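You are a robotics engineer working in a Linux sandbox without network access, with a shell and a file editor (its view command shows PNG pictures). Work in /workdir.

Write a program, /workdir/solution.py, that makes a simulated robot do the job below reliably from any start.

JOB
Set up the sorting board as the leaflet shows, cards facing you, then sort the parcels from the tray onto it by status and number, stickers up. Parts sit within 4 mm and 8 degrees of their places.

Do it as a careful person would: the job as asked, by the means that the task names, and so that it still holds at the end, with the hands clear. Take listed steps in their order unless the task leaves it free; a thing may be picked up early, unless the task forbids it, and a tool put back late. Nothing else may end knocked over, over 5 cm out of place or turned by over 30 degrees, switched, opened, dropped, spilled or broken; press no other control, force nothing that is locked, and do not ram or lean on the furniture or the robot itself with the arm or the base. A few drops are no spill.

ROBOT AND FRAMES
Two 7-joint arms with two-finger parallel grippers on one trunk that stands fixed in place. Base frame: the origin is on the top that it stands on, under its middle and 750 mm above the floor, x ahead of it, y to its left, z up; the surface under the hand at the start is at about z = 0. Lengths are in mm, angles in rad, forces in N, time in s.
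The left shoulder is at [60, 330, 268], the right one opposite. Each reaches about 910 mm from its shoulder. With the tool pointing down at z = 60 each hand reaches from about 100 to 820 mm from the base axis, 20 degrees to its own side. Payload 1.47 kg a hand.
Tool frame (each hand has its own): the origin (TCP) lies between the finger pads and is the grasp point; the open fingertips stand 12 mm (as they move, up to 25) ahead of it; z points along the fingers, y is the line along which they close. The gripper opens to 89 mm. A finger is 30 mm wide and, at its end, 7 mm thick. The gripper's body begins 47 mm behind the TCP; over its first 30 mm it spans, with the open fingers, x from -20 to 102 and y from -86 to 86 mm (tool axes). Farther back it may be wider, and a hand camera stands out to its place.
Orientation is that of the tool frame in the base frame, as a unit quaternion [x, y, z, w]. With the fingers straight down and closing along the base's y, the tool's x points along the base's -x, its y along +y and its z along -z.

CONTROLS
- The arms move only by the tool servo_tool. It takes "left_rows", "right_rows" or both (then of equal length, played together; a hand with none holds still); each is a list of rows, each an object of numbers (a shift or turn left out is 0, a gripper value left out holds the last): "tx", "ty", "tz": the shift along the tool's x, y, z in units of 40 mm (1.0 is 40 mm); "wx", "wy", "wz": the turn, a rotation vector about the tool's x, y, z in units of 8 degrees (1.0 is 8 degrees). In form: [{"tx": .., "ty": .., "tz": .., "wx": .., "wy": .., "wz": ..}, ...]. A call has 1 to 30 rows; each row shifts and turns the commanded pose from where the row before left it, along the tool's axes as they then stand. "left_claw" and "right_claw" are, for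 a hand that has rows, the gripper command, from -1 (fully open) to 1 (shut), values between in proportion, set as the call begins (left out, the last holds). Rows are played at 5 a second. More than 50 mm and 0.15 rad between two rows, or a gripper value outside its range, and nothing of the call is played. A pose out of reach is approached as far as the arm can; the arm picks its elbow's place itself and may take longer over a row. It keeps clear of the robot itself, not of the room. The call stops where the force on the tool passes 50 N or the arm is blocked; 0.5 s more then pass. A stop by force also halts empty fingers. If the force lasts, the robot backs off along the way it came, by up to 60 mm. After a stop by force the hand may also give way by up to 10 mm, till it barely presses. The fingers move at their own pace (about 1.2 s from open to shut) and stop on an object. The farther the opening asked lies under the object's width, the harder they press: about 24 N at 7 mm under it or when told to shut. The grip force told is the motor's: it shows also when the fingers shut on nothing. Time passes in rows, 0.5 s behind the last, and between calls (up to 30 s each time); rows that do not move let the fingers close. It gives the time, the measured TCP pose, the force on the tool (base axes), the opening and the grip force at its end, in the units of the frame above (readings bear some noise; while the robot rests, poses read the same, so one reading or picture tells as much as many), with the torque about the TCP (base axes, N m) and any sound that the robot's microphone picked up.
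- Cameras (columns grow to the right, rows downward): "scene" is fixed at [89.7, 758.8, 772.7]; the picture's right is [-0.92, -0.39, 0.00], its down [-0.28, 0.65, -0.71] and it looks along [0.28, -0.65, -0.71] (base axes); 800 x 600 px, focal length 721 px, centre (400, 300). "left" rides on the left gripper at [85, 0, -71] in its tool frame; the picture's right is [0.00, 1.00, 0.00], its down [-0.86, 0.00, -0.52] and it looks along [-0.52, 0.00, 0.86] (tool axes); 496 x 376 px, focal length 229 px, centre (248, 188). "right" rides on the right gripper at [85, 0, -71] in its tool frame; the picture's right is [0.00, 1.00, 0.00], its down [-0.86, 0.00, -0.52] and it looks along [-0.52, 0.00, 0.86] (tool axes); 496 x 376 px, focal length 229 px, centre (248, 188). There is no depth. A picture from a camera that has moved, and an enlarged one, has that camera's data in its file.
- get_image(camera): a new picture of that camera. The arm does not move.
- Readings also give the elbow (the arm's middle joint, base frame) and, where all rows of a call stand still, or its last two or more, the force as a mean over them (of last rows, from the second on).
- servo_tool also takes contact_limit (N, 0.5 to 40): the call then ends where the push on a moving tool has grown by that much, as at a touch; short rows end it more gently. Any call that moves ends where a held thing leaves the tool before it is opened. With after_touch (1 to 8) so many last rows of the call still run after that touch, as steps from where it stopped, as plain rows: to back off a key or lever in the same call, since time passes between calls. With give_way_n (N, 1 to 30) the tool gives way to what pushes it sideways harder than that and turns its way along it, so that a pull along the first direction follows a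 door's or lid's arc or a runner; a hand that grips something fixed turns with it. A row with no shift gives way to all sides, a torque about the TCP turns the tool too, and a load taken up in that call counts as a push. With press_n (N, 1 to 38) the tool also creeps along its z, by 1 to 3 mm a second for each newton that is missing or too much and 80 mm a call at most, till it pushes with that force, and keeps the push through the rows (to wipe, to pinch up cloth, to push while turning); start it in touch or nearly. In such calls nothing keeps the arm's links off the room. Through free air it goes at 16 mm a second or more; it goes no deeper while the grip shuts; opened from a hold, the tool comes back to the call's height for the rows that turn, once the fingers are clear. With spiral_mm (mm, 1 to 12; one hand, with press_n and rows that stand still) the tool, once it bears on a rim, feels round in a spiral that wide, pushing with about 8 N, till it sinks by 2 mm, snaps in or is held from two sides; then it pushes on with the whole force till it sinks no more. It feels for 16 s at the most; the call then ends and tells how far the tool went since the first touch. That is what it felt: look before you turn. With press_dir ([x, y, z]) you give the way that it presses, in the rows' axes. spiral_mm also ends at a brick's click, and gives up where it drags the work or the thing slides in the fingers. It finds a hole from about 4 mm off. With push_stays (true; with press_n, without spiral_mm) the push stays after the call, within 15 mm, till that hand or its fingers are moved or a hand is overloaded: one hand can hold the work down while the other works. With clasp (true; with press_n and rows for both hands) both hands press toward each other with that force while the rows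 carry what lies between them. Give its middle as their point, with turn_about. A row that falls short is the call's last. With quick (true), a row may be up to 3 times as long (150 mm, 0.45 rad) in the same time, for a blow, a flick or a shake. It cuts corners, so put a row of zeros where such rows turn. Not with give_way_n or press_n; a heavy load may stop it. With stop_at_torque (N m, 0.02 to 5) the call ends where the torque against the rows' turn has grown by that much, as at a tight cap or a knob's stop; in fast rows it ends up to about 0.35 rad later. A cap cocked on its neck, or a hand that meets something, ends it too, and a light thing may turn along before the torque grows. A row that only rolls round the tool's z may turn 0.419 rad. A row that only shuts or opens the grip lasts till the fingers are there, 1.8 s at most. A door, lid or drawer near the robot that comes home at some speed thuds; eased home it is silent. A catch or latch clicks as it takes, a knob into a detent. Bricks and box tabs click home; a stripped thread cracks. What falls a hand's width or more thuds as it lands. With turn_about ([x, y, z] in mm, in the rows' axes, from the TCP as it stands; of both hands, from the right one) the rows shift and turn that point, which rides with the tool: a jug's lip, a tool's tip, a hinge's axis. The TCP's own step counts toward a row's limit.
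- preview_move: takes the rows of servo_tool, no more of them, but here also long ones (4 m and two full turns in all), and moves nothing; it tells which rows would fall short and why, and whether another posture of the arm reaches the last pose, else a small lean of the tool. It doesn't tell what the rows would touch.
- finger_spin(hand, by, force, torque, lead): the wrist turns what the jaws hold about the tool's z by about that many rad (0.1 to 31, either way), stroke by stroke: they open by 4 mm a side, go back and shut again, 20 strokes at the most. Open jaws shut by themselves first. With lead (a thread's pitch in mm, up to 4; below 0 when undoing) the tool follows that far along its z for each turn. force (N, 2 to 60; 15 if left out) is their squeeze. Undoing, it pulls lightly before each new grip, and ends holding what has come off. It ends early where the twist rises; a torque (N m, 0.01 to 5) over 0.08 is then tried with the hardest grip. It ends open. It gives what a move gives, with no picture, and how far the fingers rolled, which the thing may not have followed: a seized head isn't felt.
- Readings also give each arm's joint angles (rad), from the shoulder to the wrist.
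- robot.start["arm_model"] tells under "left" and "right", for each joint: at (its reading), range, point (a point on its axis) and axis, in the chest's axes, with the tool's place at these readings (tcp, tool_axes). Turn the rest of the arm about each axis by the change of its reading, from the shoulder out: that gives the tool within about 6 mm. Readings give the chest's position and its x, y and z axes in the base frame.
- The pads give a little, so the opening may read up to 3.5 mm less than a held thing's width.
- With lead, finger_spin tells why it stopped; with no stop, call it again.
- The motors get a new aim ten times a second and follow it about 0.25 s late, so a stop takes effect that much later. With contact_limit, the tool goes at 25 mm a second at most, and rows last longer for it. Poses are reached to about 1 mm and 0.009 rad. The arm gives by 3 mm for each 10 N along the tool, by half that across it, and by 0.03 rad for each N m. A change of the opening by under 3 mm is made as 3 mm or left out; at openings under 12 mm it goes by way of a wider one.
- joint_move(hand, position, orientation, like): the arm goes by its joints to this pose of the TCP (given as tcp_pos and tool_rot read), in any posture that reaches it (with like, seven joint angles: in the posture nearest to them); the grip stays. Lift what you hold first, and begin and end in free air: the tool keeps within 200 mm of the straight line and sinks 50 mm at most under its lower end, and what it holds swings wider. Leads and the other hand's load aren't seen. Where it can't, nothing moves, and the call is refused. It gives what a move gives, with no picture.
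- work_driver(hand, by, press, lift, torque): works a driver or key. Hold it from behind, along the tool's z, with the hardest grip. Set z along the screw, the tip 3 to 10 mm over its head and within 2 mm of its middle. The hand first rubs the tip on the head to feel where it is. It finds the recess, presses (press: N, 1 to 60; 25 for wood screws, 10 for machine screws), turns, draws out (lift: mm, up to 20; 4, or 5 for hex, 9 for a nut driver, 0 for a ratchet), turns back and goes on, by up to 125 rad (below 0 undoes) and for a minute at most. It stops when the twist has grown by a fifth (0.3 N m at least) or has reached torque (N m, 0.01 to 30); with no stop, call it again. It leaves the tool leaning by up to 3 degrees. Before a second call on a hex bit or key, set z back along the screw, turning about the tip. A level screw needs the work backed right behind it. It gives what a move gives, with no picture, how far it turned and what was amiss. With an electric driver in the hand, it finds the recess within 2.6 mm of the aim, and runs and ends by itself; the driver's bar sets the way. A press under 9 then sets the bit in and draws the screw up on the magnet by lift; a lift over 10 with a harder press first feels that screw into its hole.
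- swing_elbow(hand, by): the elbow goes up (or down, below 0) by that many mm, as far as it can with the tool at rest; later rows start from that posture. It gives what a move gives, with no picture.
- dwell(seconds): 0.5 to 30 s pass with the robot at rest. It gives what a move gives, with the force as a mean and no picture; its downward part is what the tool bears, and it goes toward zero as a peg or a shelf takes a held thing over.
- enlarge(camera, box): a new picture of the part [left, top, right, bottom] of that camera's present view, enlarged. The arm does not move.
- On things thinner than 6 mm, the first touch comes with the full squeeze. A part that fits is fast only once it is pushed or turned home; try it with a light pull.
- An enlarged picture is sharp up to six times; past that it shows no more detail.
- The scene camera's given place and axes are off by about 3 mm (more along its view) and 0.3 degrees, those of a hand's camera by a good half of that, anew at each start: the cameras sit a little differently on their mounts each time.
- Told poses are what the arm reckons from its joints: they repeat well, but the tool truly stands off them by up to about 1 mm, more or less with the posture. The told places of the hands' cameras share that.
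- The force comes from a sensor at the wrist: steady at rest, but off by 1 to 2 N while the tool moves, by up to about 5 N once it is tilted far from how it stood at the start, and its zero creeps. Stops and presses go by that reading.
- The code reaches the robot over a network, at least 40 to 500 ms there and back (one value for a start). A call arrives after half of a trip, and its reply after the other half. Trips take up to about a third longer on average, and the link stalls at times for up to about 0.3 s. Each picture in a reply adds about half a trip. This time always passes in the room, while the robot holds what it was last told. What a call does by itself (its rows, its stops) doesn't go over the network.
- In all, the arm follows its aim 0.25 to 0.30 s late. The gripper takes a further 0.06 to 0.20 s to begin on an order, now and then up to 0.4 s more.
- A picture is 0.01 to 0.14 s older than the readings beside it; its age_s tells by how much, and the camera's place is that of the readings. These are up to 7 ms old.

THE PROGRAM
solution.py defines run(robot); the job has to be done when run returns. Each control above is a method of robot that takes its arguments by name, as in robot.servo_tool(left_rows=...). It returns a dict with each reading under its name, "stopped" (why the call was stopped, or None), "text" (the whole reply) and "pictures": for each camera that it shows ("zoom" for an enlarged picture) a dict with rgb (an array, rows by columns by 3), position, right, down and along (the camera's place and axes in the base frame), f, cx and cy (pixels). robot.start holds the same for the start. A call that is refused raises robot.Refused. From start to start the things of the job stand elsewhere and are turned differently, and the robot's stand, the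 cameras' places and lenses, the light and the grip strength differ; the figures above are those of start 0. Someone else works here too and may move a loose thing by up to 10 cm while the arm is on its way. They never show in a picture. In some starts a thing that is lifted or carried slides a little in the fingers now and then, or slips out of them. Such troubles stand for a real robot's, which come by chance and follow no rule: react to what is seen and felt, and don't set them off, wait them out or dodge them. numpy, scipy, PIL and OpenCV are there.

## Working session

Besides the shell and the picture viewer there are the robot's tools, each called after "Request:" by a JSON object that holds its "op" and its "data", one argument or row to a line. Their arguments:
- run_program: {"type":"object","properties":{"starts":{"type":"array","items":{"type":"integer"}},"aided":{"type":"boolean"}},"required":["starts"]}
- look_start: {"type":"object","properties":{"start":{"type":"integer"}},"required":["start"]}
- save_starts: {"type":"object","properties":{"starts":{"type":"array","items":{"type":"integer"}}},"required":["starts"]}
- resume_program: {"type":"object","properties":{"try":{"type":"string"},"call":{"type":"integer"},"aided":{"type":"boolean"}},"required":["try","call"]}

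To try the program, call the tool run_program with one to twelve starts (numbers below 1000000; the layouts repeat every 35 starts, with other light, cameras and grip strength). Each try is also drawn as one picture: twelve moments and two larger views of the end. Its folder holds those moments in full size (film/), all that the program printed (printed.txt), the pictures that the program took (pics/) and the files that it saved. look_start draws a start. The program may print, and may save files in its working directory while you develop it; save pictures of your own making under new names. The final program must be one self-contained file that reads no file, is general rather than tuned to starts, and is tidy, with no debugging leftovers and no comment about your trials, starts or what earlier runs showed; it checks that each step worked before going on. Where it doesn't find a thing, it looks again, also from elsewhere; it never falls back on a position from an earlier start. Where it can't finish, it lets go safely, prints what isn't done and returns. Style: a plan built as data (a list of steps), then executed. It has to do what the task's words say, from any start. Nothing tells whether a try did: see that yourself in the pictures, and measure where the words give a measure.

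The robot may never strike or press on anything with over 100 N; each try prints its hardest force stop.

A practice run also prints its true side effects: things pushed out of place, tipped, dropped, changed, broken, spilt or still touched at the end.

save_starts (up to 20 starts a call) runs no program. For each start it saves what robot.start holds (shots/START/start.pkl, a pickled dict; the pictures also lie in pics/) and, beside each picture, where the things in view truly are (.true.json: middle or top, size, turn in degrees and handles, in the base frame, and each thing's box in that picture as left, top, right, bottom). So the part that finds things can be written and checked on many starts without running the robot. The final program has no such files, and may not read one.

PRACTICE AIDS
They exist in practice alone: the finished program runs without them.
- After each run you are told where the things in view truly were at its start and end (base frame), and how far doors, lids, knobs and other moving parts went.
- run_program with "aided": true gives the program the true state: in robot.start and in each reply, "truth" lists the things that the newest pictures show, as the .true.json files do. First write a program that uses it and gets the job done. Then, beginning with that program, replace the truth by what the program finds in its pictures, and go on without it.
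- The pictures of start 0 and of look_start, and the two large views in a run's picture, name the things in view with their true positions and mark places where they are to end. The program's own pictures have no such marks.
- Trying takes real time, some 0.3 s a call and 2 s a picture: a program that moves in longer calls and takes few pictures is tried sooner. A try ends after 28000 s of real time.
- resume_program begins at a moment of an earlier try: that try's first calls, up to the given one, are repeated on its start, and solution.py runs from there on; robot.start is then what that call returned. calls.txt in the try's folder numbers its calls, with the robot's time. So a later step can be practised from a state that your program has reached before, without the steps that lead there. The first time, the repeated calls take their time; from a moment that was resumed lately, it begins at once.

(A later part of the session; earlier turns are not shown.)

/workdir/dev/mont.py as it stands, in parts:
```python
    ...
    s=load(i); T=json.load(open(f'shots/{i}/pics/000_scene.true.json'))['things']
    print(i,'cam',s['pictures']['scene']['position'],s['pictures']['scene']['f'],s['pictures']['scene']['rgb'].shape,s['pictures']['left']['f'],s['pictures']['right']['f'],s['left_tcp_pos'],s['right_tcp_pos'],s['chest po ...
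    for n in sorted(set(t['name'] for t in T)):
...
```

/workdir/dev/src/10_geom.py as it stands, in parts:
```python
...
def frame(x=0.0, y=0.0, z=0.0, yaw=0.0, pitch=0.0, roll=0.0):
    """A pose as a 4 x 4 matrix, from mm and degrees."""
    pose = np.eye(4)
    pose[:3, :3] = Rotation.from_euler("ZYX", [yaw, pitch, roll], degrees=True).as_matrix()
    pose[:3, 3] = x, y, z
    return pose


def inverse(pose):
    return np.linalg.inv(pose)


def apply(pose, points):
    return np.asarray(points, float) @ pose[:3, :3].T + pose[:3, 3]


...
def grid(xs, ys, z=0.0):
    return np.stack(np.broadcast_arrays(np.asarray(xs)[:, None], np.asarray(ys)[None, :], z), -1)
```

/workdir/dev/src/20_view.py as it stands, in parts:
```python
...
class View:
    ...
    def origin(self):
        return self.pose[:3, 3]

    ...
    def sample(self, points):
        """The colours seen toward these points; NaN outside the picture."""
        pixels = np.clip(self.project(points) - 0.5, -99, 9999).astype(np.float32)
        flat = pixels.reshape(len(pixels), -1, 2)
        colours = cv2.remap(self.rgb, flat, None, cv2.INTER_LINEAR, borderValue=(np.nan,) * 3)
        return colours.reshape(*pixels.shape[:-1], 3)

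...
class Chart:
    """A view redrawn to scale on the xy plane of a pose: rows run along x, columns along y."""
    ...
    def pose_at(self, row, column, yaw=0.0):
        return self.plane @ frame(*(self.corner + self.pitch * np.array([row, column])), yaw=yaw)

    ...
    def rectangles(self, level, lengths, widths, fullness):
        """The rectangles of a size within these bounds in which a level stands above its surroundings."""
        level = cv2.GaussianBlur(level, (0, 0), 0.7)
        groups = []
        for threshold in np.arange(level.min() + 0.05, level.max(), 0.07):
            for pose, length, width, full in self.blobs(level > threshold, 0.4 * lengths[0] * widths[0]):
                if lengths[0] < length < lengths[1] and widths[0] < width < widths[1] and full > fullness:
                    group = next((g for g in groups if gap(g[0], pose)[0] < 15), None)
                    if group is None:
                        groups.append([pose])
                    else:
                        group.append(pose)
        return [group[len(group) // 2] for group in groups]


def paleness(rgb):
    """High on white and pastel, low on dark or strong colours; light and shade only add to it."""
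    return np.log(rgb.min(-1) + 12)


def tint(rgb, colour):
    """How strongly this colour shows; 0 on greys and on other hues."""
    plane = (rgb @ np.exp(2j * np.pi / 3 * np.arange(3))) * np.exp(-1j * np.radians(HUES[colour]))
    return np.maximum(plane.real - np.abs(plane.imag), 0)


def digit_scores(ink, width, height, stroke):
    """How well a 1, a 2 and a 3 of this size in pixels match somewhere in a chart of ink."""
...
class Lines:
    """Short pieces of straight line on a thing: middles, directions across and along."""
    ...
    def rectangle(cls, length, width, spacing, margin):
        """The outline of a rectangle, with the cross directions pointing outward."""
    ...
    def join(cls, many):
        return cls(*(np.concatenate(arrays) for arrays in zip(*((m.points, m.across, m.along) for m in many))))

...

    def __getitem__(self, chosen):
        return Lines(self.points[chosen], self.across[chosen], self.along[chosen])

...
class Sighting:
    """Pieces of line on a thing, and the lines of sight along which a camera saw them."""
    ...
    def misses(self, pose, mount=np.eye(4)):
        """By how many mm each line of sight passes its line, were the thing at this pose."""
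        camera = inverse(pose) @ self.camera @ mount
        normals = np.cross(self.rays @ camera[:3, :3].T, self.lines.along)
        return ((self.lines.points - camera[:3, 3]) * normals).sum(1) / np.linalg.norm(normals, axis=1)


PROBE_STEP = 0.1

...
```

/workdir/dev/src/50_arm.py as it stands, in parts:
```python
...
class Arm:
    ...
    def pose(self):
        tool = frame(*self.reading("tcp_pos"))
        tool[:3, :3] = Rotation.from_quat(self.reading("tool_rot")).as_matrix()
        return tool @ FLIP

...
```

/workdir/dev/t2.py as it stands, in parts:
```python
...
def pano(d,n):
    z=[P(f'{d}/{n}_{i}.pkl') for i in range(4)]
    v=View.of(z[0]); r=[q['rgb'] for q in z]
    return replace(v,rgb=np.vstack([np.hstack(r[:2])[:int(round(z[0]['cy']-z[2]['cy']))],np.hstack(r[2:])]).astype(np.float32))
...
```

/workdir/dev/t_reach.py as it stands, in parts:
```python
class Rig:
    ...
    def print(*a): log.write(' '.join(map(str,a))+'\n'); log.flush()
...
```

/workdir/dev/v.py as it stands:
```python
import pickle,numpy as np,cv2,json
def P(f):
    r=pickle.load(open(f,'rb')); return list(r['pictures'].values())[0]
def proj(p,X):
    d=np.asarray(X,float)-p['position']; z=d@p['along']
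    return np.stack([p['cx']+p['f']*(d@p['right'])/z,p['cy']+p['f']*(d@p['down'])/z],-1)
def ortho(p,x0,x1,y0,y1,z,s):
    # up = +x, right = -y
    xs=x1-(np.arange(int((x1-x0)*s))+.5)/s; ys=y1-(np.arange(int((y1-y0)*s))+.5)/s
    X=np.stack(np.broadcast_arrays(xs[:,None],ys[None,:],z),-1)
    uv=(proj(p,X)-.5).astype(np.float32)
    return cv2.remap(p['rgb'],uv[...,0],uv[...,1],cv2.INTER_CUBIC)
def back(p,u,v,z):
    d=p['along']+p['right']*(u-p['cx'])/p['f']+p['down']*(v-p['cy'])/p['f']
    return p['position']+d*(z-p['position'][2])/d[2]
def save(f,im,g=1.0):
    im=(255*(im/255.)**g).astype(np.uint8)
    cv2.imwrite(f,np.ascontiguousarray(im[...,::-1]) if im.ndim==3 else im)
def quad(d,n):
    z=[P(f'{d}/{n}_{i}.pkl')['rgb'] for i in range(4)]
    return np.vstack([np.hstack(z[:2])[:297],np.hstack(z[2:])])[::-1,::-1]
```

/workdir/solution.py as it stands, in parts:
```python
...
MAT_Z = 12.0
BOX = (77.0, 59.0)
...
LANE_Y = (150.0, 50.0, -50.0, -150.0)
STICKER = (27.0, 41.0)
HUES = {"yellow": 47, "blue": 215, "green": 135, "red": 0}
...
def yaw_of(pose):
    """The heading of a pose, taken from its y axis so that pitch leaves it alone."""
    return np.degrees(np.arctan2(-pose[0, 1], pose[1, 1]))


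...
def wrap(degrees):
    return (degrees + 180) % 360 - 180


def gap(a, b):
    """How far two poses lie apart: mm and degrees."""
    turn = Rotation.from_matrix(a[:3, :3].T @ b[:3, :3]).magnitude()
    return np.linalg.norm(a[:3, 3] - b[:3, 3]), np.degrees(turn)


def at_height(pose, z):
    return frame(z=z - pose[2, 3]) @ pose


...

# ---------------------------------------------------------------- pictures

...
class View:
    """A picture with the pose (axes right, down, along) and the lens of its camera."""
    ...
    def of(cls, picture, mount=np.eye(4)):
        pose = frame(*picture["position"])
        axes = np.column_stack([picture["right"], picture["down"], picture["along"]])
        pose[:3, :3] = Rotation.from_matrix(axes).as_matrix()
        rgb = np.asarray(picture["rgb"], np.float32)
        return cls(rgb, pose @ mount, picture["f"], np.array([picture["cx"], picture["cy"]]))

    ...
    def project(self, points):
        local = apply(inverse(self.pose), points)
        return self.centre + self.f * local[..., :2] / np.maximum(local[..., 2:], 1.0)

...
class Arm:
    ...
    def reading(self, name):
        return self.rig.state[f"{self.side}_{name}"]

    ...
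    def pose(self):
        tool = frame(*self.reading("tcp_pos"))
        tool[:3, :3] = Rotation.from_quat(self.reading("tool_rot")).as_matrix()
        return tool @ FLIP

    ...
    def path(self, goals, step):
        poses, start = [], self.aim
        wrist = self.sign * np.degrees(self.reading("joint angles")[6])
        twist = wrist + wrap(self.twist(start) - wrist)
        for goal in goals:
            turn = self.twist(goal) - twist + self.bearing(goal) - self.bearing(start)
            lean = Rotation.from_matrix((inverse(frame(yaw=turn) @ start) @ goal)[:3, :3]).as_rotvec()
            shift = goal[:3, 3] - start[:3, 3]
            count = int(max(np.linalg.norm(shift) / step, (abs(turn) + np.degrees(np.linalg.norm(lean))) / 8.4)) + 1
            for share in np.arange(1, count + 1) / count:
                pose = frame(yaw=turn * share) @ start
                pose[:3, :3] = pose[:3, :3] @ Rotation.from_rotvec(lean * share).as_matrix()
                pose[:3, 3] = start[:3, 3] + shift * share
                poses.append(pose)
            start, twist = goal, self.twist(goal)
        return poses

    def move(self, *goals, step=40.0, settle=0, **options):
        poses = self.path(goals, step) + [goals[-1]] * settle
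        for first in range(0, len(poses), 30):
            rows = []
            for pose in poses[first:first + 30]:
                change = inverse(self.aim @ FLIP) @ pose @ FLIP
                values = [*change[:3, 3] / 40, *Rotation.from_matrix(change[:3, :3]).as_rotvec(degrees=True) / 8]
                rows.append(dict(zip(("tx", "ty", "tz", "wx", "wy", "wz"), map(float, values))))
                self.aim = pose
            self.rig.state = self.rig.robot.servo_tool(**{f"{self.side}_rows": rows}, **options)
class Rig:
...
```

```bash
cd /workdir && cat > dev/src/00_head.py <<'E'
"""Sets up the sorting board and sorts the parcels onto it."""

from dataclasses import dataclass, replace
from itertools import product
from typing import Callable

import cv2
import numpy as np
from scipy.ndimage import gaussian_filter1d
from scipy.optimize import least_squares
from scipy.spatial.transform import Rotation


class Trouble(Exception):
    """Something didn't go as it should."""
E
python3 - <<'E'
p='/workdir/dev/src/20_view.py'
s=open(p).read()
s=s.replace('''        level = cv2.GaussianBlur(level, (0, 0), 0.7)
''','''        level = np.log(cv2.GaussianBlur(level, (0, 0), 0.7) + 12)
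''')
s=s.replace('''    """High on white and pastel, low on dark or strong colours; light and shade only add to it."""
    return np.log(rgb.min(-1) + 12)''','''    """High on white and pastel, low on dark or strong colours."""
    return rgb.min(-1)''')
i=s.index('PROBE_STEP = 0.1')
s=s[:i].rstrip('\n')+'''

    def agreeing(self, pose, within):
        good = np.abs(self.misses(pose)) < within
        return Sighting(self.lines[good], self.camera, self.rays[good])


PROBE_STEP = 0.1


@dataclass
class Marks:
    """Lines on a thing, the score by which they are recognised, and the length of each piece."""
    lines: Lines
    score: Callable
    run: float

    def probe(self, view, pose, reach):
        """Searches across each piece, up to `reach` mm along x and y, for the place that scores best."""
        reaches = np.abs(self.lines.across[:, :2]) @ np.broadcast_to(reach, 2)
        offsets = np.arange(-reaches.max() - 3, reaches.max() + 3.01, PROBE_STEP)
        placed = self.lines.moved(pose)
        across = placed.points[:, None] + offsets[:, None] * placed.across[:, None]
        strips = across[:, :, None] + np.linspace(-0.5, 0.5, 7)[:, None] * self.run * placed.along[:, None, None]
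        scores = np.nan_to_num(self.score(view.sample(strips).mean(2)), nan=-1)
        scores[np.abs(offsets) > reaches[:, None]] = -1
        rows, best = np.arange(len(self.lines)), scores.argmax(1)
        found = (scores[rows, best] > 0) & (scores[rows, best - 1] > -1) & (scores[rows, best + 1] > -1)
        return Sighting(self.lines[found], view.pose, apply(inverse(view.pose), across[rows, best][found]))


def smoothed(profiles, mm, order=0):
    return gaussian_filter1d(profiles, mm / PROBE_STEP, axis=1, order=order, truncate=3) / PROBE_STEP ** order


def beside(profiles, mm):
    return np.roll(profiles, -round(mm / PROBE_STEP), axis=1)


def white_line(colours):
    level = smoothed(np.log(colours.mean(-1) + 5), 0.5)
    before, after = beside(level, -2.5), beside(level, 2.5)
    height = level - (before + after) / 2
    return np.where(np.abs(before - after) < 0.7 * height, height - 0.1, -0.5)


def falling(level_of, least):
    """Scores the edge where a level falls off outward, by at least this share of itself."""
    def score(colours):
        level = smoothed(level_of(colours), 0.2)
        inside, outside = beside(level, -1.0), beside(level, 1.0)
        slope = np.maximum(-smoothed(level, 0.3, order=1), 0)
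        return np.where(inside - outside > least * (inside + 10), slope, 0 * slope)
    return score


def fit(view, pose, many_marks, reaches, slack):
    """The pose at which a view shows these marks, and the sightings that bear it out.

    The slack says how freely x, y, z, yaw, pitch and roll may differ from the pose expected.
    """
    slack, change = np.asarray(slack, float), np.zeros(6)

    def changed(by):
        return pose @ frame(*(by * slack))

    def errors(by):
        return np.concatenate([sighting.misses(changed(by)) for sighting in sightings] + [0.1 * by])

    for reach in reaches:
        sightings = [marks.probe(view, changed(change), reach) for marks in many_marks]
        for loss in ("soft_l1", "cauchy"):
            change = least_squares(errors, change, loss=loss, f_scale=0.3, max_nfev=25, xtol=1e-3, ftol=1e-4).x
    return changed(change), [sighting.agreeing(changed(change), 0.6) for sighting in sightings]
'''
s=s.replace('''    def __getitem__(self, chosen):''','''    def per_side(self):
        """How many pieces face toward +x, -x, +y and -y."""
        return (self.across @ np.array([[1, -1, 0, 0], [0, 0, 1, -1], [0, 0, 0, 0]]) > 0.7).sum(0)

    def __getitem__(self, chosen):''')
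open(p,'w').write(s)
E
cat > dev/src/30_board.py <<'E'


# ---------------------------------------------------------------- the board

PRINT = Marks(Lines.join([Lines.rectangle(*BOX, 10, 9).moved(frame(x, y, MAT_Z)) for x in ROW_X for y in LANE_Y]),
              white_line, 8)
FLAT_ON_TABLE = (5, 5, 1, 1, 0.1, 0.1)


def search_board(view):
    """Looks for the printed boxes anywhere and at any heading; None if they aren't there."""
    chart = Chart(view, frame(*view.origin[:2], MAT_Z), 400, 450, 1.0)
    level = cv2.GaussianBlur(np.log(paleness(chart.rgb) + 12), (0, 0), 0.8)
    thin = cv2.morphologyEx(level, cv2.MORPH_TOPHAT, np.ones((6, 6)))
    grey = np.ptp(chart.rgb, axis=2) < 0.4 * chart.rgb.max(2)
    marks = cv2.GaussianBlur(np.clip(thin * grey, 0, 0.25), (0, 0), 2.0)[::3, ::3]
    guesses = []
    for yaw in np.arange(0, 180, 1.5):
        stencil = np.zeros((161, 161), np.float32)
        lines = PRINT.lines.moved(frame(240, 240, yaw=yaw) @ frame(-ROW_X[1]))
        points = np.concatenate([lines.points + at * lines.along for at in range(-5, 6)])
        np.add.at(stencil, tuple(np.round(points[:, :2].T / 3).astype(int)), 1)
        stencil = cv2.GaussianBlur(stencil, (0, 0), 0.6) - cv2.GaussianBlur(stencil, (0, 0), 4)
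        _, score, _, (column, row) = cv2.minMaxLoc(cv2.filter2D(marks, -1, stencil / np.linalg.norm(stencil)))
        guesses.append((score, chart.pose_at(3 * row, 3 * column, yaw) @ frame(-ROW_X[1], 0, -MAT_Z)))
    guess = max(guesses, key=lambda guess: guess[0])[1]
    board, (sighting,) = fit(view, guess, [PRINT], (3.4, 2.5, 1.0), FLAT_ON_TABLE)
    if len(sighting.lines) < 0.4 * len(PRINT.lines):
        return None
    turned = board @ frame(2 * ROW_X[1], yaw=180)
    return max((board, turned), key=lambda pose: numbering_match(view, pose))


def numbering_match(view, board):
    """How well the boxes read 1, 2, 3 from the card rail on, were the board at this pose."""
    return sum(digit_scores(paleness(Chart(view, board @ frame(x, y, MAT_Z), 24, 18, 1.0).rgb), 17, 29, 4)[row]
               for row, x in enumerate(ROW_X) for y in LANE_Y)


def camera_mount(views, board):
    """How a camera truly sits, relative to its told pose, from several views of the board."""
    sightings = [fit(view, board, [PRINT], (3.4, 2.5, 1.0), (5, 5, 3, 1, 0.5, 0.5))[1][0] for view in views]
    if min(len(sighting.lines) for sighting in sightings) < 25:
        raise Trouble("the board isn't where it was")
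    slack = np.array([2, 2, 2, 0.3, 0.3, 0.3, 20, 20, 0.3, 5, 0.03, 0.03])

    def errors(change):
        mount, moved = frame(*(change * slack)[:6]), board @ frame(*(change * slack)[6:])
        return np.concatenate([s.misses(moved, mount) / np.sqrt(len(s.lines)) for s in sightings] + [0.1 * change])

    result = least_squares(errors, np.zeros(12))
    if np.linalg.norm(result.fun[:-12]) > 0.6 * np.sqrt(len(views)):
        raise Trouble("the views of the board don't agree")
    return frame(*(result.x * slack)[:6])
E
cat > dev/src/40_parts.py <<'E'


# ---------------------------------------------------------------- the parts

class Part:
    """A thing to put on the board. Its frame lies in the middle of its top, with x along its length."""

    def corners(self, pose, margin):
        half_x, half_y = self.length / 2 + margin, self.width / 2 + margin
        return apply(pose, grid((-half_x, half_x), (-half_y, half_y)).reshape(4, 3))


class Plate(Part):
    """A thin plate that stands in slots and is known by its top edge."""
    width = 5.0
    opening = 24.0

    @property
    def marks(self):
        return Marks(Lines.rectangle(self.length, self.width, self.length / 24, 1.6), falling(self.level, 0.2), 2.0)

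    def spot(self, view):
        chart = Chart(view, frame(*view.origin[:2], RACK_Z + self.height), 380, 260, 0.7)
        level = cv2.morphologyEx(self.level(chart.rgb), cv2.MORPH_OPEN, np.ones((3, 3)))
        return chart.rectangles(level, (0.92 * self.length, 1.1 * self.length), (3, 9), 0.7)

    def recognise(self, view, pose):
        """The part's pose if the view shows the whole of it near this one, else None."""
        pose, (sighting,) = fit(view, pose, [self.marks], ((10, 4), 1.5), (8, 8, 4, 3, 0.05, 0.05))
        return pose if (sighting.lines.per_side() >= 0.6 * self.marks.lines.per_side()).all() else None

    def track(self, view, pose, held):
        """The same from close by, where the fingers hide some of it."""
        slack = (8, 1, 4, 0.3, 3, 0.05) if held else (8, 8, 0.3, 3, 0.05, 0.05)
        pose, (sighting,) = fit(view, pose, [self.marks], ((12, 2 if held else 6), 1.0), slack)
        ahead, behind, left, right = sighting.lines.per_side()
        return pose if max(ahead, behind) >= 2 and min(left, right) >= 5 else None


class Divider(Plate):
    name = "divider"
    length, height = 278.0, 45.0
    grip = frame(58)

    @staticmethod
    def level(rgb):
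        return paleness(rgb)


class Card(Plate):
    """A lane card; its face looks along its y."""
    length, height = 80.0, 70.0
    grip = frame()

    def __init__(self, colour):
        self.colour, self.name = colour, f"{colour} card"

    def level(self, rgb):
        return tint(rgb, self.colour)


class Parcel(Part):
    """A parcel, known by its sticker; its x points from the sticker to the shipping label."""
    length, width, height = 75.0, 53.0, 48.0
    opening = 68.0
    grip = frame(z=-3)
    marks = Marks(Lines.rectangle(*STICKER, 3, 4.5), falling(paleness, 0.15), 3)

    def __init__(self, colour, number):
        self.colour, self.number, self.name = colour, number, f"{colour} parcel {number}"
        self.sticker = frame(-17.3)


def spot_stickers(view):
    chart = Chart(view, frame(*view.origin[:2], 46), 380, 260, 0.7)
    level = cv2.morphologyEx(paleness(chart.rgb), cv2.MORPH_OPEN, np.ones((2, 2)))
    return [pose @ frame(yaw=90) for pose in chart.rectangles(level, (33, 44), (19, 28), 0.85)]


def fit_sticker(view, pose, reach, slack):
    pose, (sighting,) = fit(view, pose, [Parcel.marks], (reach, 1.0), slack)
    return pose if (sighting.lines.per_side() >= 0.5 * Parcel.marks.lines.per_side()).all() else None


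def read_sticker(view, pose):
    """A sticker's colour, number and pose with the writing upright; None if it is no sticker."""
    rim = Lines.rectangle(STICKER[0] + 2, STICKER[1] + 2, 2, 2)
    border = np.nan_to_num(np.median(view.sample(apply(pose, rim.points)), axis=0))
    colour = max(HUES, key=lambda colour: tint(border, colour))
    turns = (pose, pose @ frame(yaw=180))
    scores = np.array([digit_scores(-Chart(view, turned @ frame(-0.5, -13), 11.7, 8.4, 0.3).rgb[..., :2].mean(-1),
                                    24, 50, 7) for turned in turns])
    way, digit = np.unravel_index(scores.argmax(), scores.shape)
    return colour, digit + 1, turns[way], scores[[way, 1 - way]], tint(border, colour) / border.max()
E
cat > dev/t3.py <<'E'
from t2 import *
for k in (6,10,14,25,46,8)[::2]:
    d=f'runs/009_start{k}'; v=pano(d,'L'); t=time.time()
    c=spot_stickers(v); print(k,len(c),round(time.time()-t,1))
    for p in c:
        q=fit_sticker(v,p,2.5,(5,5,10,5,.3,.3))
        if q is None: print('   no',s(p)); continue
        r=read_sticker(v,q); print('  ',s(r[2]),r[0],r[1],r[3].ravel(),round(r[4],2))
    print(time.time()-t)
E
python3 dev/t3.py
```

```text
6 12 0.5
   [447.4 288.3  37.9  -1.7] yellow 1 [0.91 0.5  0.59 0.27 0.34 0.32] 0.7
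   no [ 543.8  106.4   46.  -177.6]
   [232.5 287.8  39.9  -0.2] yellow 3 [0.64 0.48 0.92 0.26 0.29 0.27] 0.64
   no [692.  256.6  46.  178.6]
   [343.2 288.2  32.4   0. ] red 2 [0.48 0.87 0.59 0.24 0.3  0.33] 0.57
   [654.2 386.1  35.2  64.3] blue 1 [0.92 0.53 0.65 0.19 0.23 0.37] 0.57
   [338.6 367.3  34.1  -0.2] green 1 [0.89 0.51 0.63 0.16 0.23 0.33] 0.38
   [445.8 446.   34.2   2.1] red 1 [0.93 0.59 0.66 0.22 0.34 0.31] 0.62
   [340.9 445.7  40.8  -0.1] blue 3 [0.51 0.41 0.86 0.16 0.23 0.27] 0.5
   [444.8 525.4  30.6  -4.5] blue 2 [0.39 0.81 0.51 0.09 0.17 0.25] 0.54
   [230.3 444.8  30.5   5.4] yellow 2 [0.52 0.88 0.52 0.21 0.31 0.33] 0.56
   [235.  365.5  44.1  -1. ] green 3 [0.58 0.4  0.88 0.16 0.16 0.32] 0.32
1.377243995666504
14 7 0.2
   [229.8 247.   34.8   5.7] yellow 2 [0.53 0.89 0.52 0.19 0.3  0.34] 0.56
   [444.3 249.8  38.6   2.1] red 1 [0.94 0.57 0.68 0.24 0.38 0.36] 0.53
   [557.7 236.7  37.6 -64.8] blue 1 [0.93 0.54 0.66 0.18 0.24 0.39] 0.48
   no [479.1 102.1  46.   90. ]
   [335.8 328.7  32.9  -5.9] green 2 [0.49 0.88 0.58 0.24 0.23 0.41] 0.35
   [443.  328.8  35.   -4.1] blue 2 [0.41 0.82 0.53 0.15 0.24 0.34] 0.47
   [341.1 249.5  51.3  -0.6] blue 3 [0.53 0.42 0.89 0.19 0.22 0.36] 0.45
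0.5678360462188721
46 11 0.3
   no [690.5 256.1  46.  175.8]
   [444.4 290.   43.1  -1.8] yellow 1 [0.94 0.53 0.65 0.28 0.39 0.39] 0.55
   [337.1 368.6  43.7  -1. ] green 1 [0.92 0.54 0.69 0.23 0.26 0.37] 0.26
   [228.1 445.9  36.2   5.2] yellow 2 [0.56 0.91 0.56 0.23 0.4  0.41] 0.46
   [229.2 289.4  43.9  -0.4] yellow 3 [0.73 0.52 0.94 0.33 0.4  0.39] 0.5
   [340.3 289.7  37.7   0.2] red 2 [0.57 0.91 0.64 0.25 0.3  0.4 ] 0.49
   [441.7 526.2  39.8  -4.1] blue 2 [0.49 0.84 0.54 0.17 0.23 0.34] 0.34
   [339.3 445.4  51.7  -0.8] blue 3 [0.6  0.45 0.91 0.15 0.23 0.34] 0.36
   [230.2 367.4  44.5  -0.6] green 3 [0.66 0.46 0.92 0.21 0.2  0.39] 0.21
   [442.9 447.2  39.8   0.3] red 1 [0.95 0.56 0.71 0.24 0.46 0.41] 0.49
   [443.9 369.7  42.4  -7.7] blue 1 [0.93 0.55 0.69 0.18 0.22 0.42] 0.36
1.064375638961792
```

```bash
cd /workdir && python3 - <<'E'
p='/workdir/dev/src/40_parts.py'
s=open(p).read()
s=s[:s.index('class Plate(Part)')]+'''class Plate(Part):
    """A thin plate that stands in slots and is known by its top edge."""
    width = 5.0
    opening, held_widths = 24.0, (0.8, 7.0)

    @property
    def marks(self):
        return Marks(Lines.rectangle(self.length, self.width, self.length / 24, 1.6), falling(self.level, 0.2), 2.0)

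    def spot(self, view):
        """Rough poses of whatever looks like this part in a view from high above."""
        chart = Chart(view, frame(*view.origin[:2], RACK_Z + self.height), 380, 260, 0.7)
        level = cv2.morphologyEx(self.level(chart.rgb), cv2.MORPH_OPEN, np.ones((3, 3)))
        return chart.rectangles(level, (0.92 * self.length, 1.1 * self.length), (3, 9), 0.7)

    def recognise(self, view, pose):
        """The part's pose if the view shows the whole of it near this one, else None."""
        pose, (sighting,) = fit(view, pose, [self.marks], ((10, 4), 1.5), (8, 8, 4, 3, 0.05, 0.05))
        return pose if (sighting.lines.per_side() >= 0.6 * self.marks.lines.per_side()).all() else None

    def track(self, view, pose, held):
        """The same from close by, where the fingers hide some of it."""
        slack = (8, 1, 4, 0.3, 3, 0.05) if held else (8, 8, 0.3, 3, 0.05, 0.05)
        pose, (sighting,) = fit(view, pose, [self.marks], ((12, 2 if held else 6), 1.0), slack)
        ahead, behind, left, right = sighting.lines.per_side()
        return pose if max(ahead, behind) >= 2 and min(left, right) >= 5 else None


class Divider(Plate):
    name = "divider"
    length, height = 278.0, 45.0
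    symmetries = (0, 180)
    grip, leans = frame(58), (0,)
    approach = ((-3, 26), (-3, 21), (-3, 12), (0.8, 12), (0.8, 5))

    @staticmethod
    def level(rgb):
        return paleness(rgb)


class Card(Plate):
    """A lane card; its face looks along its y."""
    length, height = 80.0, 70.0
    symmetries = (0,)
    grip, leans = frame(), (0, -10, -20, 10)
    approach = ((0, 26), (0, 21), (0, 5))

    def __init__(self, colour):
        self.colour, self.name = colour, f"{colour} card"

    def level(self, rgb):
        return tint(rgb, self.colour)

    def recognise(self, view, pose):
        pose = super().recognise(view, pose)
        return None if pose is None else pose if pose[0, 1] < 0 or abs(pose[0, 1]) < 0.5 else pose @ frame(yaw=180)


class Parcel(Part):
    """A parcel, known by its sticker; its x points from the sticker to the shipping label."""
    length, width, height = 75.0, 53.0, 48.0
    opening, held_widths = 70.0, (40.0, 57.0)
    symmetries = (0,)
    grip, leans = frame(z=-3), (0, -10, -20, 7, 14)
    marks = Marks(Lines.rectangle(*STICKER, 3, 4.5), falling(paleness, 0.15), 3)

    def __init__(self, colour, number):
        self.colour, self.number, self.name = colour, number, f"{colour} parcel {number}"
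        self.sticker = frame(-17.3)

    def spot(self, view):
        chart = Chart(view, frame(*view.origin[:2], 46), 380, 260, 0.7)
        level = cv2.morphologyEx(paleness(chart.rgb), cv2.MORPH_OPEN, np.ones((2, 2)))
        stickers = [pose @ frame(yaw=yaw) for pose in chart.rectangles(level, (33, 44), (19, 28), 0.85)
                    for yaw in (-90, 90)]
        return [sticker @ inverse(self.sticker) for sticker in stickers if self.reads_right(view, sticker)]

    def reads_right(self, view, sticker):
        """Whether a sticker at this pose has this parcel's colour and number."""
        rim = Lines.rectangle(STICKER[0] + 2, STICKER[1] + 2, 2, 2)
        border = np.median(np.nan_to_num(view.sample(apply(sticker, rim.points))), axis=0)
        if tint(border, self.colour) < max(0.1 * border.max(), *(tint(border, colour) for colour in HUES)):
            return False
        ink = -Chart(view, sticker @ frame(-0.5, -13), 11.7, 8.4, 0.3).rgb[..., :2].mean(-1)
        scores = digit_scores(ink, 24, 50, 7)
        return scores.argmax() + 1 == self.number and scores.max() > 0.65

    def fit_sticker(self, view, pose, reach, slack):
        sticker, (sighting,) = fit(view, pose @ self.sticker, [self.marks], (reach, 1.0), slack)
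        return sticker if (sighting.lines.per_side() >= 0.5 * self.marks.lines.per_side()).all() else None

    def recognise(self, view, pose):
        sticker = self.fit_sticker(view, self.nearest(view, pose), 2, (5, 5, 10, 5, 0.3, 0.3))
        return sticker @ inverse(self.sticker) if sticker is not None and self.reads_right(view, sticker) else None

    def nearest(self, view, pose):
        """The pose moved onto the sticker-like patch that lies nearest to it."""
        sticker = pose @ self.sticker
        chart = Chart(view, sticker, 40, 40, 0.4)
        patches = [patch @ frame(yaw=yaw) for patch in chart.rectangles(paleness(chart.rgb), (32, 45), (16, 30), 0.85)
                   for yaw in (-90, 90)]
        return min(patches, key=lambda patch: sum(gap(patch, sticker)), default=sticker) @ inverse(self.sticker)

    def track(self, view, pose, held):
        slack = (5, 3, 5, 5, 5, 0.5) if held else (5, 5, 5, 5, 0.3, 0.3)
        sticker = self.fit_sticker(view, self.nearest(view, pose), 3, slack)
        return None if sticker is None else sticker @ inverse(self.sticker)
'''
open(p,'w').write(s)
E
cat > dev/src/50_arm.py <<'E'


# ---------------------------------------------------------------- the arms

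# A hand's pose is kept upright: z out of the back of the hand, x toward its camera.
FLIP = frame(roll=180)
CAMERA_IN_HAND = np.array([85.0, 0.0, 71.0])
FULL_OPENING = 89.0
HAND_LENGTH, WRIST_OFFSET = 247.0, 76.0
EASY_POSTURE = (0.0, -0.53, 0.0, 2.15, 0.0, 1.52, 0.0)
TRAVEL_Z = 360.0


def eye(x, y, z, pitch):
    """The pose of a hand whose camera is at this point."""
    return frame(x, y, z, pitch=pitch) @ frame(*-CAMERA_IN_HAND)


class Arm:
    def __init__(self, robot, side):
        self.robot, self.side, self.state = robot, side, robot.start
        self.sign = 1 if side == "left" else -1
        self.shoulder = np.add(robot.start["chest position"], robot.start["arm_model"][side]["point"][0])
        view = View.of(robot.start["pictures"][side])
        self.camera = replace(view, pose=inverse(self.pose) @ view.pose)
        self.mount = np.eye(4)
        self.rest = frame(350, 450 * self.sign, TRAVEL_Z)

    def reading(self, name):
        return self.state[f"{self.side}_{name}"]

    @property
    def pose(self):
        tool = frame(*self.reading("tcp_pos"))
        tool[:3, :3] = Rotation.from_quat(self.reading("tool_rot")).as_matrix()
        return tool @ FLIP

    def look(self):
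        return View.of(self.robot.get_image(camera=self.side)["pictures"][self.side], self.mount)

    def zoom(self, box):
        return View.of(self.robot.enlarge(camera=self.side, box=list(map(int, box)))["pictures"]["zoom"], self.mount)

    def look_at(self, points):
        """The closest view that holds these points, as far as the camera sees them."""
        whole = np.array(self.camera.rgb.shape[1::-1])
        camera = replace(self.camera, pose=self.pose @ self.camera.pose @ self.mount)
        pixels = np.clip(camera.project(points), 0, whole)
        size = np.round(whole * max(1 / 6, *np.ptp(pixels, axis=0) / whole))
        corner = np.clip(np.round((pixels.min(0) + pixels.max(0) - size) / 2), 0, whole - size)
        return self.zoom([*corner, *(corner + size)])

    def panorama(self):
        """The strip between the open fingers, twice enlarged."""
        height, width = self.camera.rgb.shape[:2]
        upper, lower = (self.zoom([width / 4, top, 3 * width / 4, top + height / 2]) for top in (0, height / 2))
        return replace(upper, rgb=np.vstack([upper.rgb, lower.rgb]))

    def bearing(self, pose):
        x, y, _ = apply(pose, (0, 0, HAND_LENGTH)) - self.shoulder
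        return np.degrees(np.arctan2(y, x))

    def twist(self, pose):
        return wrap(yaw_of(pose) - self.bearing(pose))

    def strain(self, pose):
        """By about how many mm a pose lies outside the arm's comfortable range."""
        x, y, z = apply(inverse(pose), self.shoulder)
        stretch = np.hypot(np.hypot(x, y) - WRIST_OFFSET, z - HAND_LENGTH)
        return max(0, stretch - 600, 150 - stretch, 170 - np.hypot(x, y), 2 * (abs(self.twist(pose)) - 150))

    def path(self, goals, step):
        """Poses along straight lines through the goals; the hand turns the way that its wrist allows."""
        poses, start = [], self.pose
        wrist = self.sign * np.degrees(self.reading("joint angles")[6])
        twist = wrist + wrap(self.twist(start) - wrist)
        for goal in goals:
            turn = self.twist(goal) - twist + self.bearing(goal) - self.bearing(start)
            if gap(start, goal)[1] < 30 and abs(twist + wrap(self.twist(goal) - twist)) < 190:
                turn = wrap(turn)
            lean = Rotation.from_matrix((inverse(frame(yaw=turn) @ start) @ goal)[:3, :3]).as_rotvec()
            shift = goal[:3, 3] - start[:3, 3]
            count = int(max(np.linalg.norm(shift) / step, (abs(turn) + np.degrees(np.linalg.norm(lean))) / 8.4)) + 1
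            for share in np.arange(1, count + 1) / count:
                pose = frame(yaw=turn * share) @ start
                pose[:3, :3] = pose[:3, :3] @ Rotation.from_rotvec(lean * share).as_matrix()
                pose[:3, 3] = start[:3, 3] + shift * share
                poses.append(pose)
            start, twist = goal, twist + turn - self.bearing(goal) + self.bearing(start)
        return poses

    def move(self, *goals, step=45.0, settle=1, touch=None):
        """Goes through the goals. With `touch` (N) it ends at such a push, and tells whether it did."""
        poses = [self.pose] + self.path(goals, step) + [goals[-1]] * settle
        rows = []
        for before, after in zip(poses, poses[1:]):
            change = inverse(before @ FLIP) @ after @ FLIP
            values = [*change[:3, 3] / 40, *Rotation.from_matrix(change[:3, :3]).as_rotvec(degrees=True) / 8]
            rows.append(dict(zip(("tx", "ty", "tz", "wx", "wy", "wz"), map(float, values))))
        for first in range(0, len(rows), 30):
            limit = {} if touch is None else {"contact_limit": touch}
            self.state = self.robot.servo_tool(**{f"{self.side}_rows": rows[first:first + 30]}, **limit)
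            stopped = self.state["stopped"]
            if stopped and touch is not None and "as much as was asked" in stopped:
                return True
            if stopped:
                raise Trouble(stopped)
        return False

    def move_exactly(self, goal, within=0.5):
        """Goes to the goal, and makes up for what the arm falls short."""
        for _ in range(5):
            distance, angle = gap(self.pose, goal)
            if distance < within and angle < 0.4 * within:
                return
            self.move(goal)
        if gap(self.pose, goal)[0] > within + 3:
            raise Trouble(f"the {self.side} arm doesn't reach")

    def set_fingers(self, opening):
        claw = 1 - 2 * min(opening, FULL_OPENING) / FULL_OPENING
        self.state = self.robot.servo_tool(**{f"{self.side}_rows": [{"tx": 0.0}], f"{self.side}_claw": claw})

    def rise(self, z):
        if self.pose[2, 3] < z - 2:
            self.move(at_height(self.pose, z), settle=0)

    def travel(self, goal, clear_z, step=45.0):
        """Goes to the goal, crossing the table no lower than `clear_z`."""
        self.rise(clear_z)
        self.move(at_height(goal, max(goal[2, 3], clear_z)), step=step, settle=2)
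        if goal[2, 3] < clear_z:
            self.move(goal, step=step)

    def unwind(self):
        """Goes to its resting place and brings the elbow back up."""
        self.travel(self.rest, TRAVEL_Z)
        quaternion = Rotation.from_matrix((self.rest @ FLIP)[:3, :3]).as_quat()
        self.state = self.robot.joint_move(hand=self.side, position=self.rest[:3, 3].tolist(),
                                           orientation=quaternion.tolist(), like=list(EASY_POSTURE))

    @property
    def is_contorted(self):
        joints = self.reading("joint angles")
        return max(abs(joints[2]), abs(joints[4])) > 1.0
E
cat > dev/src/60_job.py <<'E'


# ---------------------------------------------------------------- the plan

@dataclass(eq=False)
class Step:
    """Put this part at this place, which is the middle of its underside in the board's frame."""
    label: str
    part: Part
    place: np.ndarray


def make_plan():
    """The leaflet's steps in its order: dividers, cards, then the parcels lane by lane."""
    lanes = list(zip(("yellow", "blue", "green", "red"), (3, 3, 3, 2), LANE_Y))
    plan = [Step(f"divider {index + 1}", Divider(), frame(DIVIDER_X, y, MAT_Z)) for index, y in enumerate(DIVIDER_Y)]
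    plan += [Step(f"{colour} card", Card(colour), frame(CARD_X, y, MAT_Z, yaw=90)) for colour, _, y in lanes]
    plan += [Step(f"{colour} parcel {row + 1}", Parcel(colour, row + 1), frame(ROW_X[row], y, MAT_Z))
             for colour, count, y in lanes for row in range(count)]
    return plan


# ---------------------------------------------------------------- carrying it out

SURVEY_Z = 480.0
CLEAR_Z = 95.0
FINGER_REACH = 30.0
STATIONS = list(product((410, 560), range(-560, 561, 160)))


class Job:
    def __init__(self, robot):
        self.robot = robot
        self.left, self.right = self.arms = Arm(robot, "left"), Arm(robot, "right")
        self.arm = self.right
        self.board = None
        self.placed = {}
        self.hints = {}

    def use(self, arm):
        """Makes this the working arm; the other one gets out of its way."""
        if arm is not self.arm:
            self.arm.unwind()
            self.arm = arm

    def look_down_on(self, x, y, z=SURVEY_Z):
        views = [eye(x, y, z, pitch) for pitch in (-24, -31, -16, -8)]
        self.arm.travel(min(views, key=self.arm.strain), CLEAR_Z + FINGER_REACH)
        return self.arm.panorama()

    def surveys(self, hint):
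        """Views of the table from above, from the likeliest place outward."""
        first = np.clip(hint, (400, -560), (560, 560))
        for x, y in [first] + sorted(STATIONS, key=lambda station: np.linalg.norm(station - first)):
            if self.arm.sign * y < -150:
                self.use(self.left if y > 0 else self.right)
            yield self.look_down_on(x, y)

    def find_board(self):
        for view in self.surveys((400, -60) if self.board is None else self.board[:2, 3]):
            board = search_board(view)
            if board is not None and abs(board[1, 3] - view.origin[1]) > 30:
                board = search_board(next(self.surveys(board[:2, 3])))
            if board is not None:
                self.board = board
                return
        raise Trouble("the board isn't to be seen")

    def calibrate(self, arm):
        self.use(arm)
        views = []
        for z, turn in ((210, 0), (210, 70), (125, 70), (125, 0), (125, -70), (210, -70)):
            spot = frame(*self.board[:2, 3], z)
            arm.travel(spot @ frame(yaw=arm.bearing(spot) + turn), CLEAR_Z + FINGER_REACH)
            views.append(arm.look())
        arm.mount = arm.mount @ camera_mount(views, self.board)

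    def prepare(self):
        for arm in sorted(self.arms, key=lambda arm: -arm.sign * arm.pose[1, 3]):
            arm.unwind()
        self.arm = self.left
        self.find_board()
        for arm in self.arms:
            self.calibrate(arm)

    def track_board(self, view):
        """Brings the board's pose up to date from a view; False if it isn't near where it was."""
        plates = [replace(step.part.marks, lines=step.part.marks.lines.moved(pose))
                  for step, pose in self.placed.items() if isinstance(step.part, Plate)]
        board, sightings = fit(view, at_height(self.board, 0), [PRINT] + plates, (3.0, 1.0), FLAT_ON_TABLE)
        ahead, behind, left, right = sum(sighting.lines.per_side() for sighting in sightings)
        if min(ahead + behind, left + right) < 6:
            return False
        self.board = frame(*board[:3, 3], yaw=yaw_of(board))
        return True

    def find(self, part):
        kind = type(part)
        side = 400 if kind is Parcel else -340
        for view in self.surveys(self.hints.get(kind, (400, self.board[1, 3] + side))):
            for rough in sorted(part.spot(view), key=lambda pose: gap(pose, self.board)[0]):
                if any(gap(rough, self.board @ pose)[0] < 15 for pose in self.placed.values()):
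                    continue
                pose = part.recognise(self.arm.look_at(part.corners(rough, 20)), rough)
                if pose is not None:
                    return pose
        raise Trouble(f"no {part.name} is to be seen")

    def choose_grip(self, part, pose, goals):
        """The arm, the hand's pose on the part, and the goal that are easiest together."""
        options = []
        for arm, yaw, lean, goal in product(self.arms, (0, 180), part.leans, goals):
            grip = frame(yaw=yaw) @ part.grip @ frame(pitch=lean)
            hands = [pose @ grip, self.board @ goal @ grip]
            strain = max(arm.strain(frame(z=z) @ hand) for hand in hands for z in (0, 90))
            twist = max(abs(arm.twist(hand)) for hand in hands)
            options.append((strain + 0.3 * abs(lean) + 0.02 * twist + 2 * (arm is not self.arm), arm, grip, goal))
        return min(options, key=lambda option: option[0])[1:]

    def holds(self, part):
        return part.held_widths[0] < self.arm.reading("gripper_width") < part.held_widths[1]

    def pick(self, part, pose, grip):
        arm = self.arm
        arm.travel(frame(z=55) @ pose @ grip, CLEAR_Z + FINGER_REACH)
        pose = part.track(arm.look_at(part.corners(pose, 20)), pose, held=False)
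        if pose is None:
            raise Trouble(f"the {part.name} has moved")
        arm.set_fingers(part.opening)
        arm.move_exactly(frame(z=35) @ pose @ grip, within=1.0)
        if arm.move(pose @ grip, step=5, touch=6):
            raise Trouble("the fingers met something")
        arm.move_exactly(pose @ grip, within=1.0)
        arm.set_fingers(0)
        if not self.holds(part):
            raise Trouble(f"the fingers missed the {part.name}")
        held = inverse(arm.pose) @ pose
        arm.move(at_height(arm.pose, CLEAR_Z + part.height), step=20)
        return held

    def in_hand(self, part, held):
        arm = self.arm
        pose = part.track(arm.look_at(part.corners(arm.pose @ held, 15)), arm.pose @ held, held=True)
        if pose is None or not self.holds(part):
            raise Trouble(f"the {part.name} isn't in the fingers as it was")
        seen = inverse(arm.pose) @ pose
        turned = frame(yaw=180 * (seen[1, 1] < 0))
        pitch = np.degrees(np.arctan2(seen[0, 2], seen[2, 2]))
        if isinstance(part, Parcel):
            squared = frame(seen[0, 3], 0, seen[2, 3], pitch=pitch) @ turned
            part.sticker = inverse(squared) @ seen @ part.sticker
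            return squared
        return seen

    def set_down(self, part, held, goal):
        arm = self.arm
        arm.travel(at_height(self.board @ goal, CLEAR_Z + part.height) @ inverse(held), 0, step=30)
        if not self.track_board(arm.look()):
            raise Trouble("the board has moved")
        held = self.in_hand(part, held)
        if isinstance(part, Plate):
            held = frame(*held[:2, 3], 0, yaw=yaw_of(held))
        seat = self.board @ goal @ inverse(held)
        if isinstance(part, Plate):
            for x, z in part.approach:
                if z > RAIL_Z - MAT_Z:
                    arm.move_exactly(frame(z=z) @ seat @ frame(x))
                elif arm.move(frame(z=z) @ seat @ frame(x), step=2, touch=6):
                    pass
        else:
            arm.move_exactly(frame(z=50) @ seat, within=1.0)
            arm.move(frame(z=8) @ seat, step=5, touch=5)
        arm.move(frame(z=-6) @ seat, step=1.5, touch=4)
        arm.set_fingers(arm.reading("gripper_width") + (10 if isinstance(part, Parcel) else 18))
        arm.move(at_height(arm.pose, CLEAR_Z + FINGER_REACH), step=20, settle=0)
        arm.set_fingers(FULL_OPENING)

    def inspect(self, step):
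        """Looks from above whether the step's part sits in its place."""
        part, self.placed = step.part, {other: pose for other, pose in self.placed.items() if other is not step}
        goal = step.place @ frame(z=part.height)
        if not self.track_board(self.look_down_on(*(self.board @ goal)[:2, 3], 400)):
            raise Trouble("the board has moved")
        pose = part.recognise(self.arm.look_at(part.corners(self.board @ goal, 20)), self.board @ goal)
        if pose is not None:
            distance, angle = gap(pose, self.board @ goal)
            if distance < 6 and angle < 5:
                self.placed[step] = inverse(self.board) @ pose
        return step in self.placed

    def put(self, step):
        part = step.part
        if self.arm.is_contorted:
            self.arm.unwind()
        pose = self.find(part)
        if isinstance(part, Parcel):
            part.height = pose[2, 3] - 4
        goals = [step.place @ frame(z=part.height, yaw=yaw) for yaw in part.symmetries]
        arm, grip, goal = self.choose_grip(part, pose, goals)
        self.use(arm)
        self.set_down(part, self.pick(part, pose, grip), goal)
        if not self.inspect(step):
            raise Trouble("it doesn't sit in its place")

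    def execute(self, plan):
        self.prepare()
        for step in plan:
            for _ in range(2):
                try:
                    self.put(step)
                    break
                except Trouble as trouble:
                    print(f"{step.label}: {trouble}")
                    self.arm.set_fingers(step.part.opening)
                    self.arm.rise(CLEAR_Z + FINGER_REACH)
                    self.arm.set_fingers(FULL_OPENING)
                    if "to be seen" in str(trouble):
                        break
        self.arm.unwind()


def run(robot):
    Job(robot).execute(make_plan())
E
cat > dev/trace.py <<'E'

# ======== dev harness
import time as _time, traceback as _tb, builtins as _bi
np.set_printoptions(suppress=True,precision=2,linewidth=200)
_log=None; _T=[0,0,0]; _truth={}
def L(*a):
    _log.write(f'[{_T[0]:.0f}s c{_T[1]} p{_T[2]}] '+' '.join(S(x) for x in a)+'\n'); _log.flush()
def S(x):
    if isinstance(x,np.ndarray) and x.shape==(4,4):
        return '<'+' '.join(f'{v:.1f}' for v in [*x[:3,3],*Rotation.from_matrix(x[:3,:3]).as_euler('ZYX',degrees=True)])+'>'
    if isinstance(x,Arm): return x.side
    if isinstance(x,Step): return x.label
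    if isinstance(x,Part): return x.name
    if isinstance(x,(View,Job)): return ''
    if isinstance(x,Sighting): return str(x.lines.per_side())
    if isinstance(x,(list,tuple)): return '('+', '.join(S(v) for v in x)+')'
    if isinstance(x,float): return f'{x:.2f}'
    return str(x)
def print(*a): L('PRINT',*a)
class _Robot:
    def __init__(s,r): s.r=r; s.start=r.start; s.Refused=r.Refused; s.note(r.start)
    def note(s,rep):
        if 'truth' in rep:
            new={(t['name'],*t['centre'],t.get('yaw'),t.get('tilt'),*t['size']) for t in rep['truth']}
            for n in sorted(new,key=str):
                if n not in _truth: _truth[n]=1; L('   TRUTH',*[str(v) for v in n])
    def __getattr__(s,n):
        def f(**k):
            try: rep=getattr(s.r,n)(**k)
            except s.r.Refused as e: L('REFUSED',n,e); raise
            _T[1]+=1; _T[0]=rep.get('t',_T[0]); _T[2]+=bool(rep.get('pictures'))
            if n in('servo_tool','joint_move'):
                h=k.get('hand') or ('left' if 'left_rows' in k else 'right')
                p=frame(*rep[h+'_tcp_pos']); p[:3,:3]=Rotation.from_quat(rep[h+'_tool_rot']).as_matrix()
                L('      .',n[0],h[0],len(k.get(h+'_rows',[])),{a:round(b,2) for a,b in k.items() if isinstance(b,(int,float))} or '',p@FLIP,'F',np.array(rep[h+'_force']),'w',rep[h+'_gripper_width'],'q',np.round(rep[h+'_joint angles'],1),*[l for l in rep['text'].split('\n') if not l.startswith(('left_','right_','t:','chest'))])
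            s.note(rep); rep.pop('truth',None); return rep
        return f
def _trace(o,n,pre=False):
    f=o[n] if isinstance(o,dict) else getattr(o,n,None)
    if f is None: return
    def g(*a,**k):
        if pre: L('>>',n,*a)
        r=f(*a,**k)
        if not pre: L('  ',n,*(a if n!='fit' else a[1:2]),'->',r)
        return r
    if isinstance(o,dict): o[n]=g
    else: setattr(o,n,g)
for _n in ('fit','search_board','camera_mount'): _trace(globals(),_n)
for _n in ('find','choose_grip','pick','in_hand','track_board'): _trace(Job,_n)
for _n in ('put',): _trace(Job,_n,True)
_insp=Job.inspect
def _inspect(self,step,*a,**k):
    r=_insp(self,step,*a,**k); L('   inspect',step,r,inverse(step.place)@self.placed[step] if step in self.placed else '','board',self.board,'sticker',getattr(step.part,'sticker','')); return r
Job.inspect=_inspect
_run=run
def run(robot):
    global _log
    _log=open('log.txt','w'); t=_time.time(); c=_time.process_time()
    try: _run(_Robot(robot))
    except Exception: L('CRASH',_tb.format_exc()); _bi.print(_tb.format_exc()[-600:])
    L('END real',_time.time()-t,'cpu',_time.process_time()-c)
E
cat > dev/mk.sh <<'E'
#!/bin/bash
cd /workdir; cat dev/src/*.py "$@" > solution.py; python3 -m py_compile solution.py && wc -l solution.py
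E
chmod +x dev/mk.sh; dev/mk.sh dev/trace.py
```

```text
906 solution.py
```

Request:
{"op": "run_program", "data": {
  "starts": [8],
  "aided": true
}}

```text
start 8: the program ran to its end; ended at 1142 s after 897 calls; force stops 0; side effects: none; picture: runs/011_start8/film.png
truly, at the start (base frame, mm): sorting board middle [348.0, 8.0, 16.0], turned -88.0 degrees; short divider middle [321.0, -278.0, 31.0], turned -87.0 degrees; short divider middle [322.0, -312.0, 31.0], turned -87.0 degrees; short divider middle [324.0, -346.0, 31.0], turned -87.0 degrees; short divider middle [326.0, -380.0, 31.0], turned -87.0 degrees; short divider middle [327.0, -414.0, 31.0], turned -87.0 degrees; lane card middle [531.0, -381.0, 43.0], turned -87.0 degrees; lane card middle [489.0, -294.0, 43.0], turned -87.0 degrees; lane card middle [527.0, -293.0, 43.0], turned -87.0 degrees; lane card middle [493.0, -382.0, 43.0], turned -87.0 degrees; small parcel middle [461.0, 293.0, 25.0], turned -91.0 degrees; small parcel middle [249.0, 449.0, 22.0], turned -86.0 degrees; small parcel middle [249.0, 293.0, 28.0], turned -91.0 degrees; small parcel middle [461.0, 371.0, 25.0], turned -94.0 degrees; small parcel middle [461.0, 527.0, 21.0], turned -93.0 degrees; small parcel middle [355.0, 449.0, 27.0], turned -88.0 degrees
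truly, at the end (base frame, mm): sorting board middle [350.0, -13.0, 16.0], turned -92.0 degrees; short divider middle [342.0, 186.0, 37.0], turned -92.0 degrees; short divider middle [340.0, 87.0, 37.0], turned -92.0 degrees; short divider middle [337.0, -13.0, 37.0], turned -92.0 degrees; short divider middle [336.0, -111.0, 37.0], turned -92.0 degrees; short divider middle [332.0, -213.0, 37.0], turned -92.0 degrees; lane card middle [499.0, 132.0, 49.0], turned -92.0 degrees; lane card middle [496.0, 30.0, 57.0], turned -91.0 degrees; lane card middle [493.0, -70.0, 49.0], turned -92.0 degrees; lane card middle [490.0, -167.0, 57.0], turned -91.0 degrees; small parcel middle [425.0, 134.0, 35.0], turned -91.0 degrees; small parcel middle [344.0, 135.0, 32.0], turned -92.0 degrees; small parcel middle [256.0, 138.0, 38.0], turned -92.0 degrees; small parcel middle [422.0, 35.0, 35.0], turned -92.0 degrees; small parcel middle [342.0, 36.0, 31.0], turned -91.0 degrees; small parcel middle [254.0, 39.0, 37.0], turned -92.0 degrees
```

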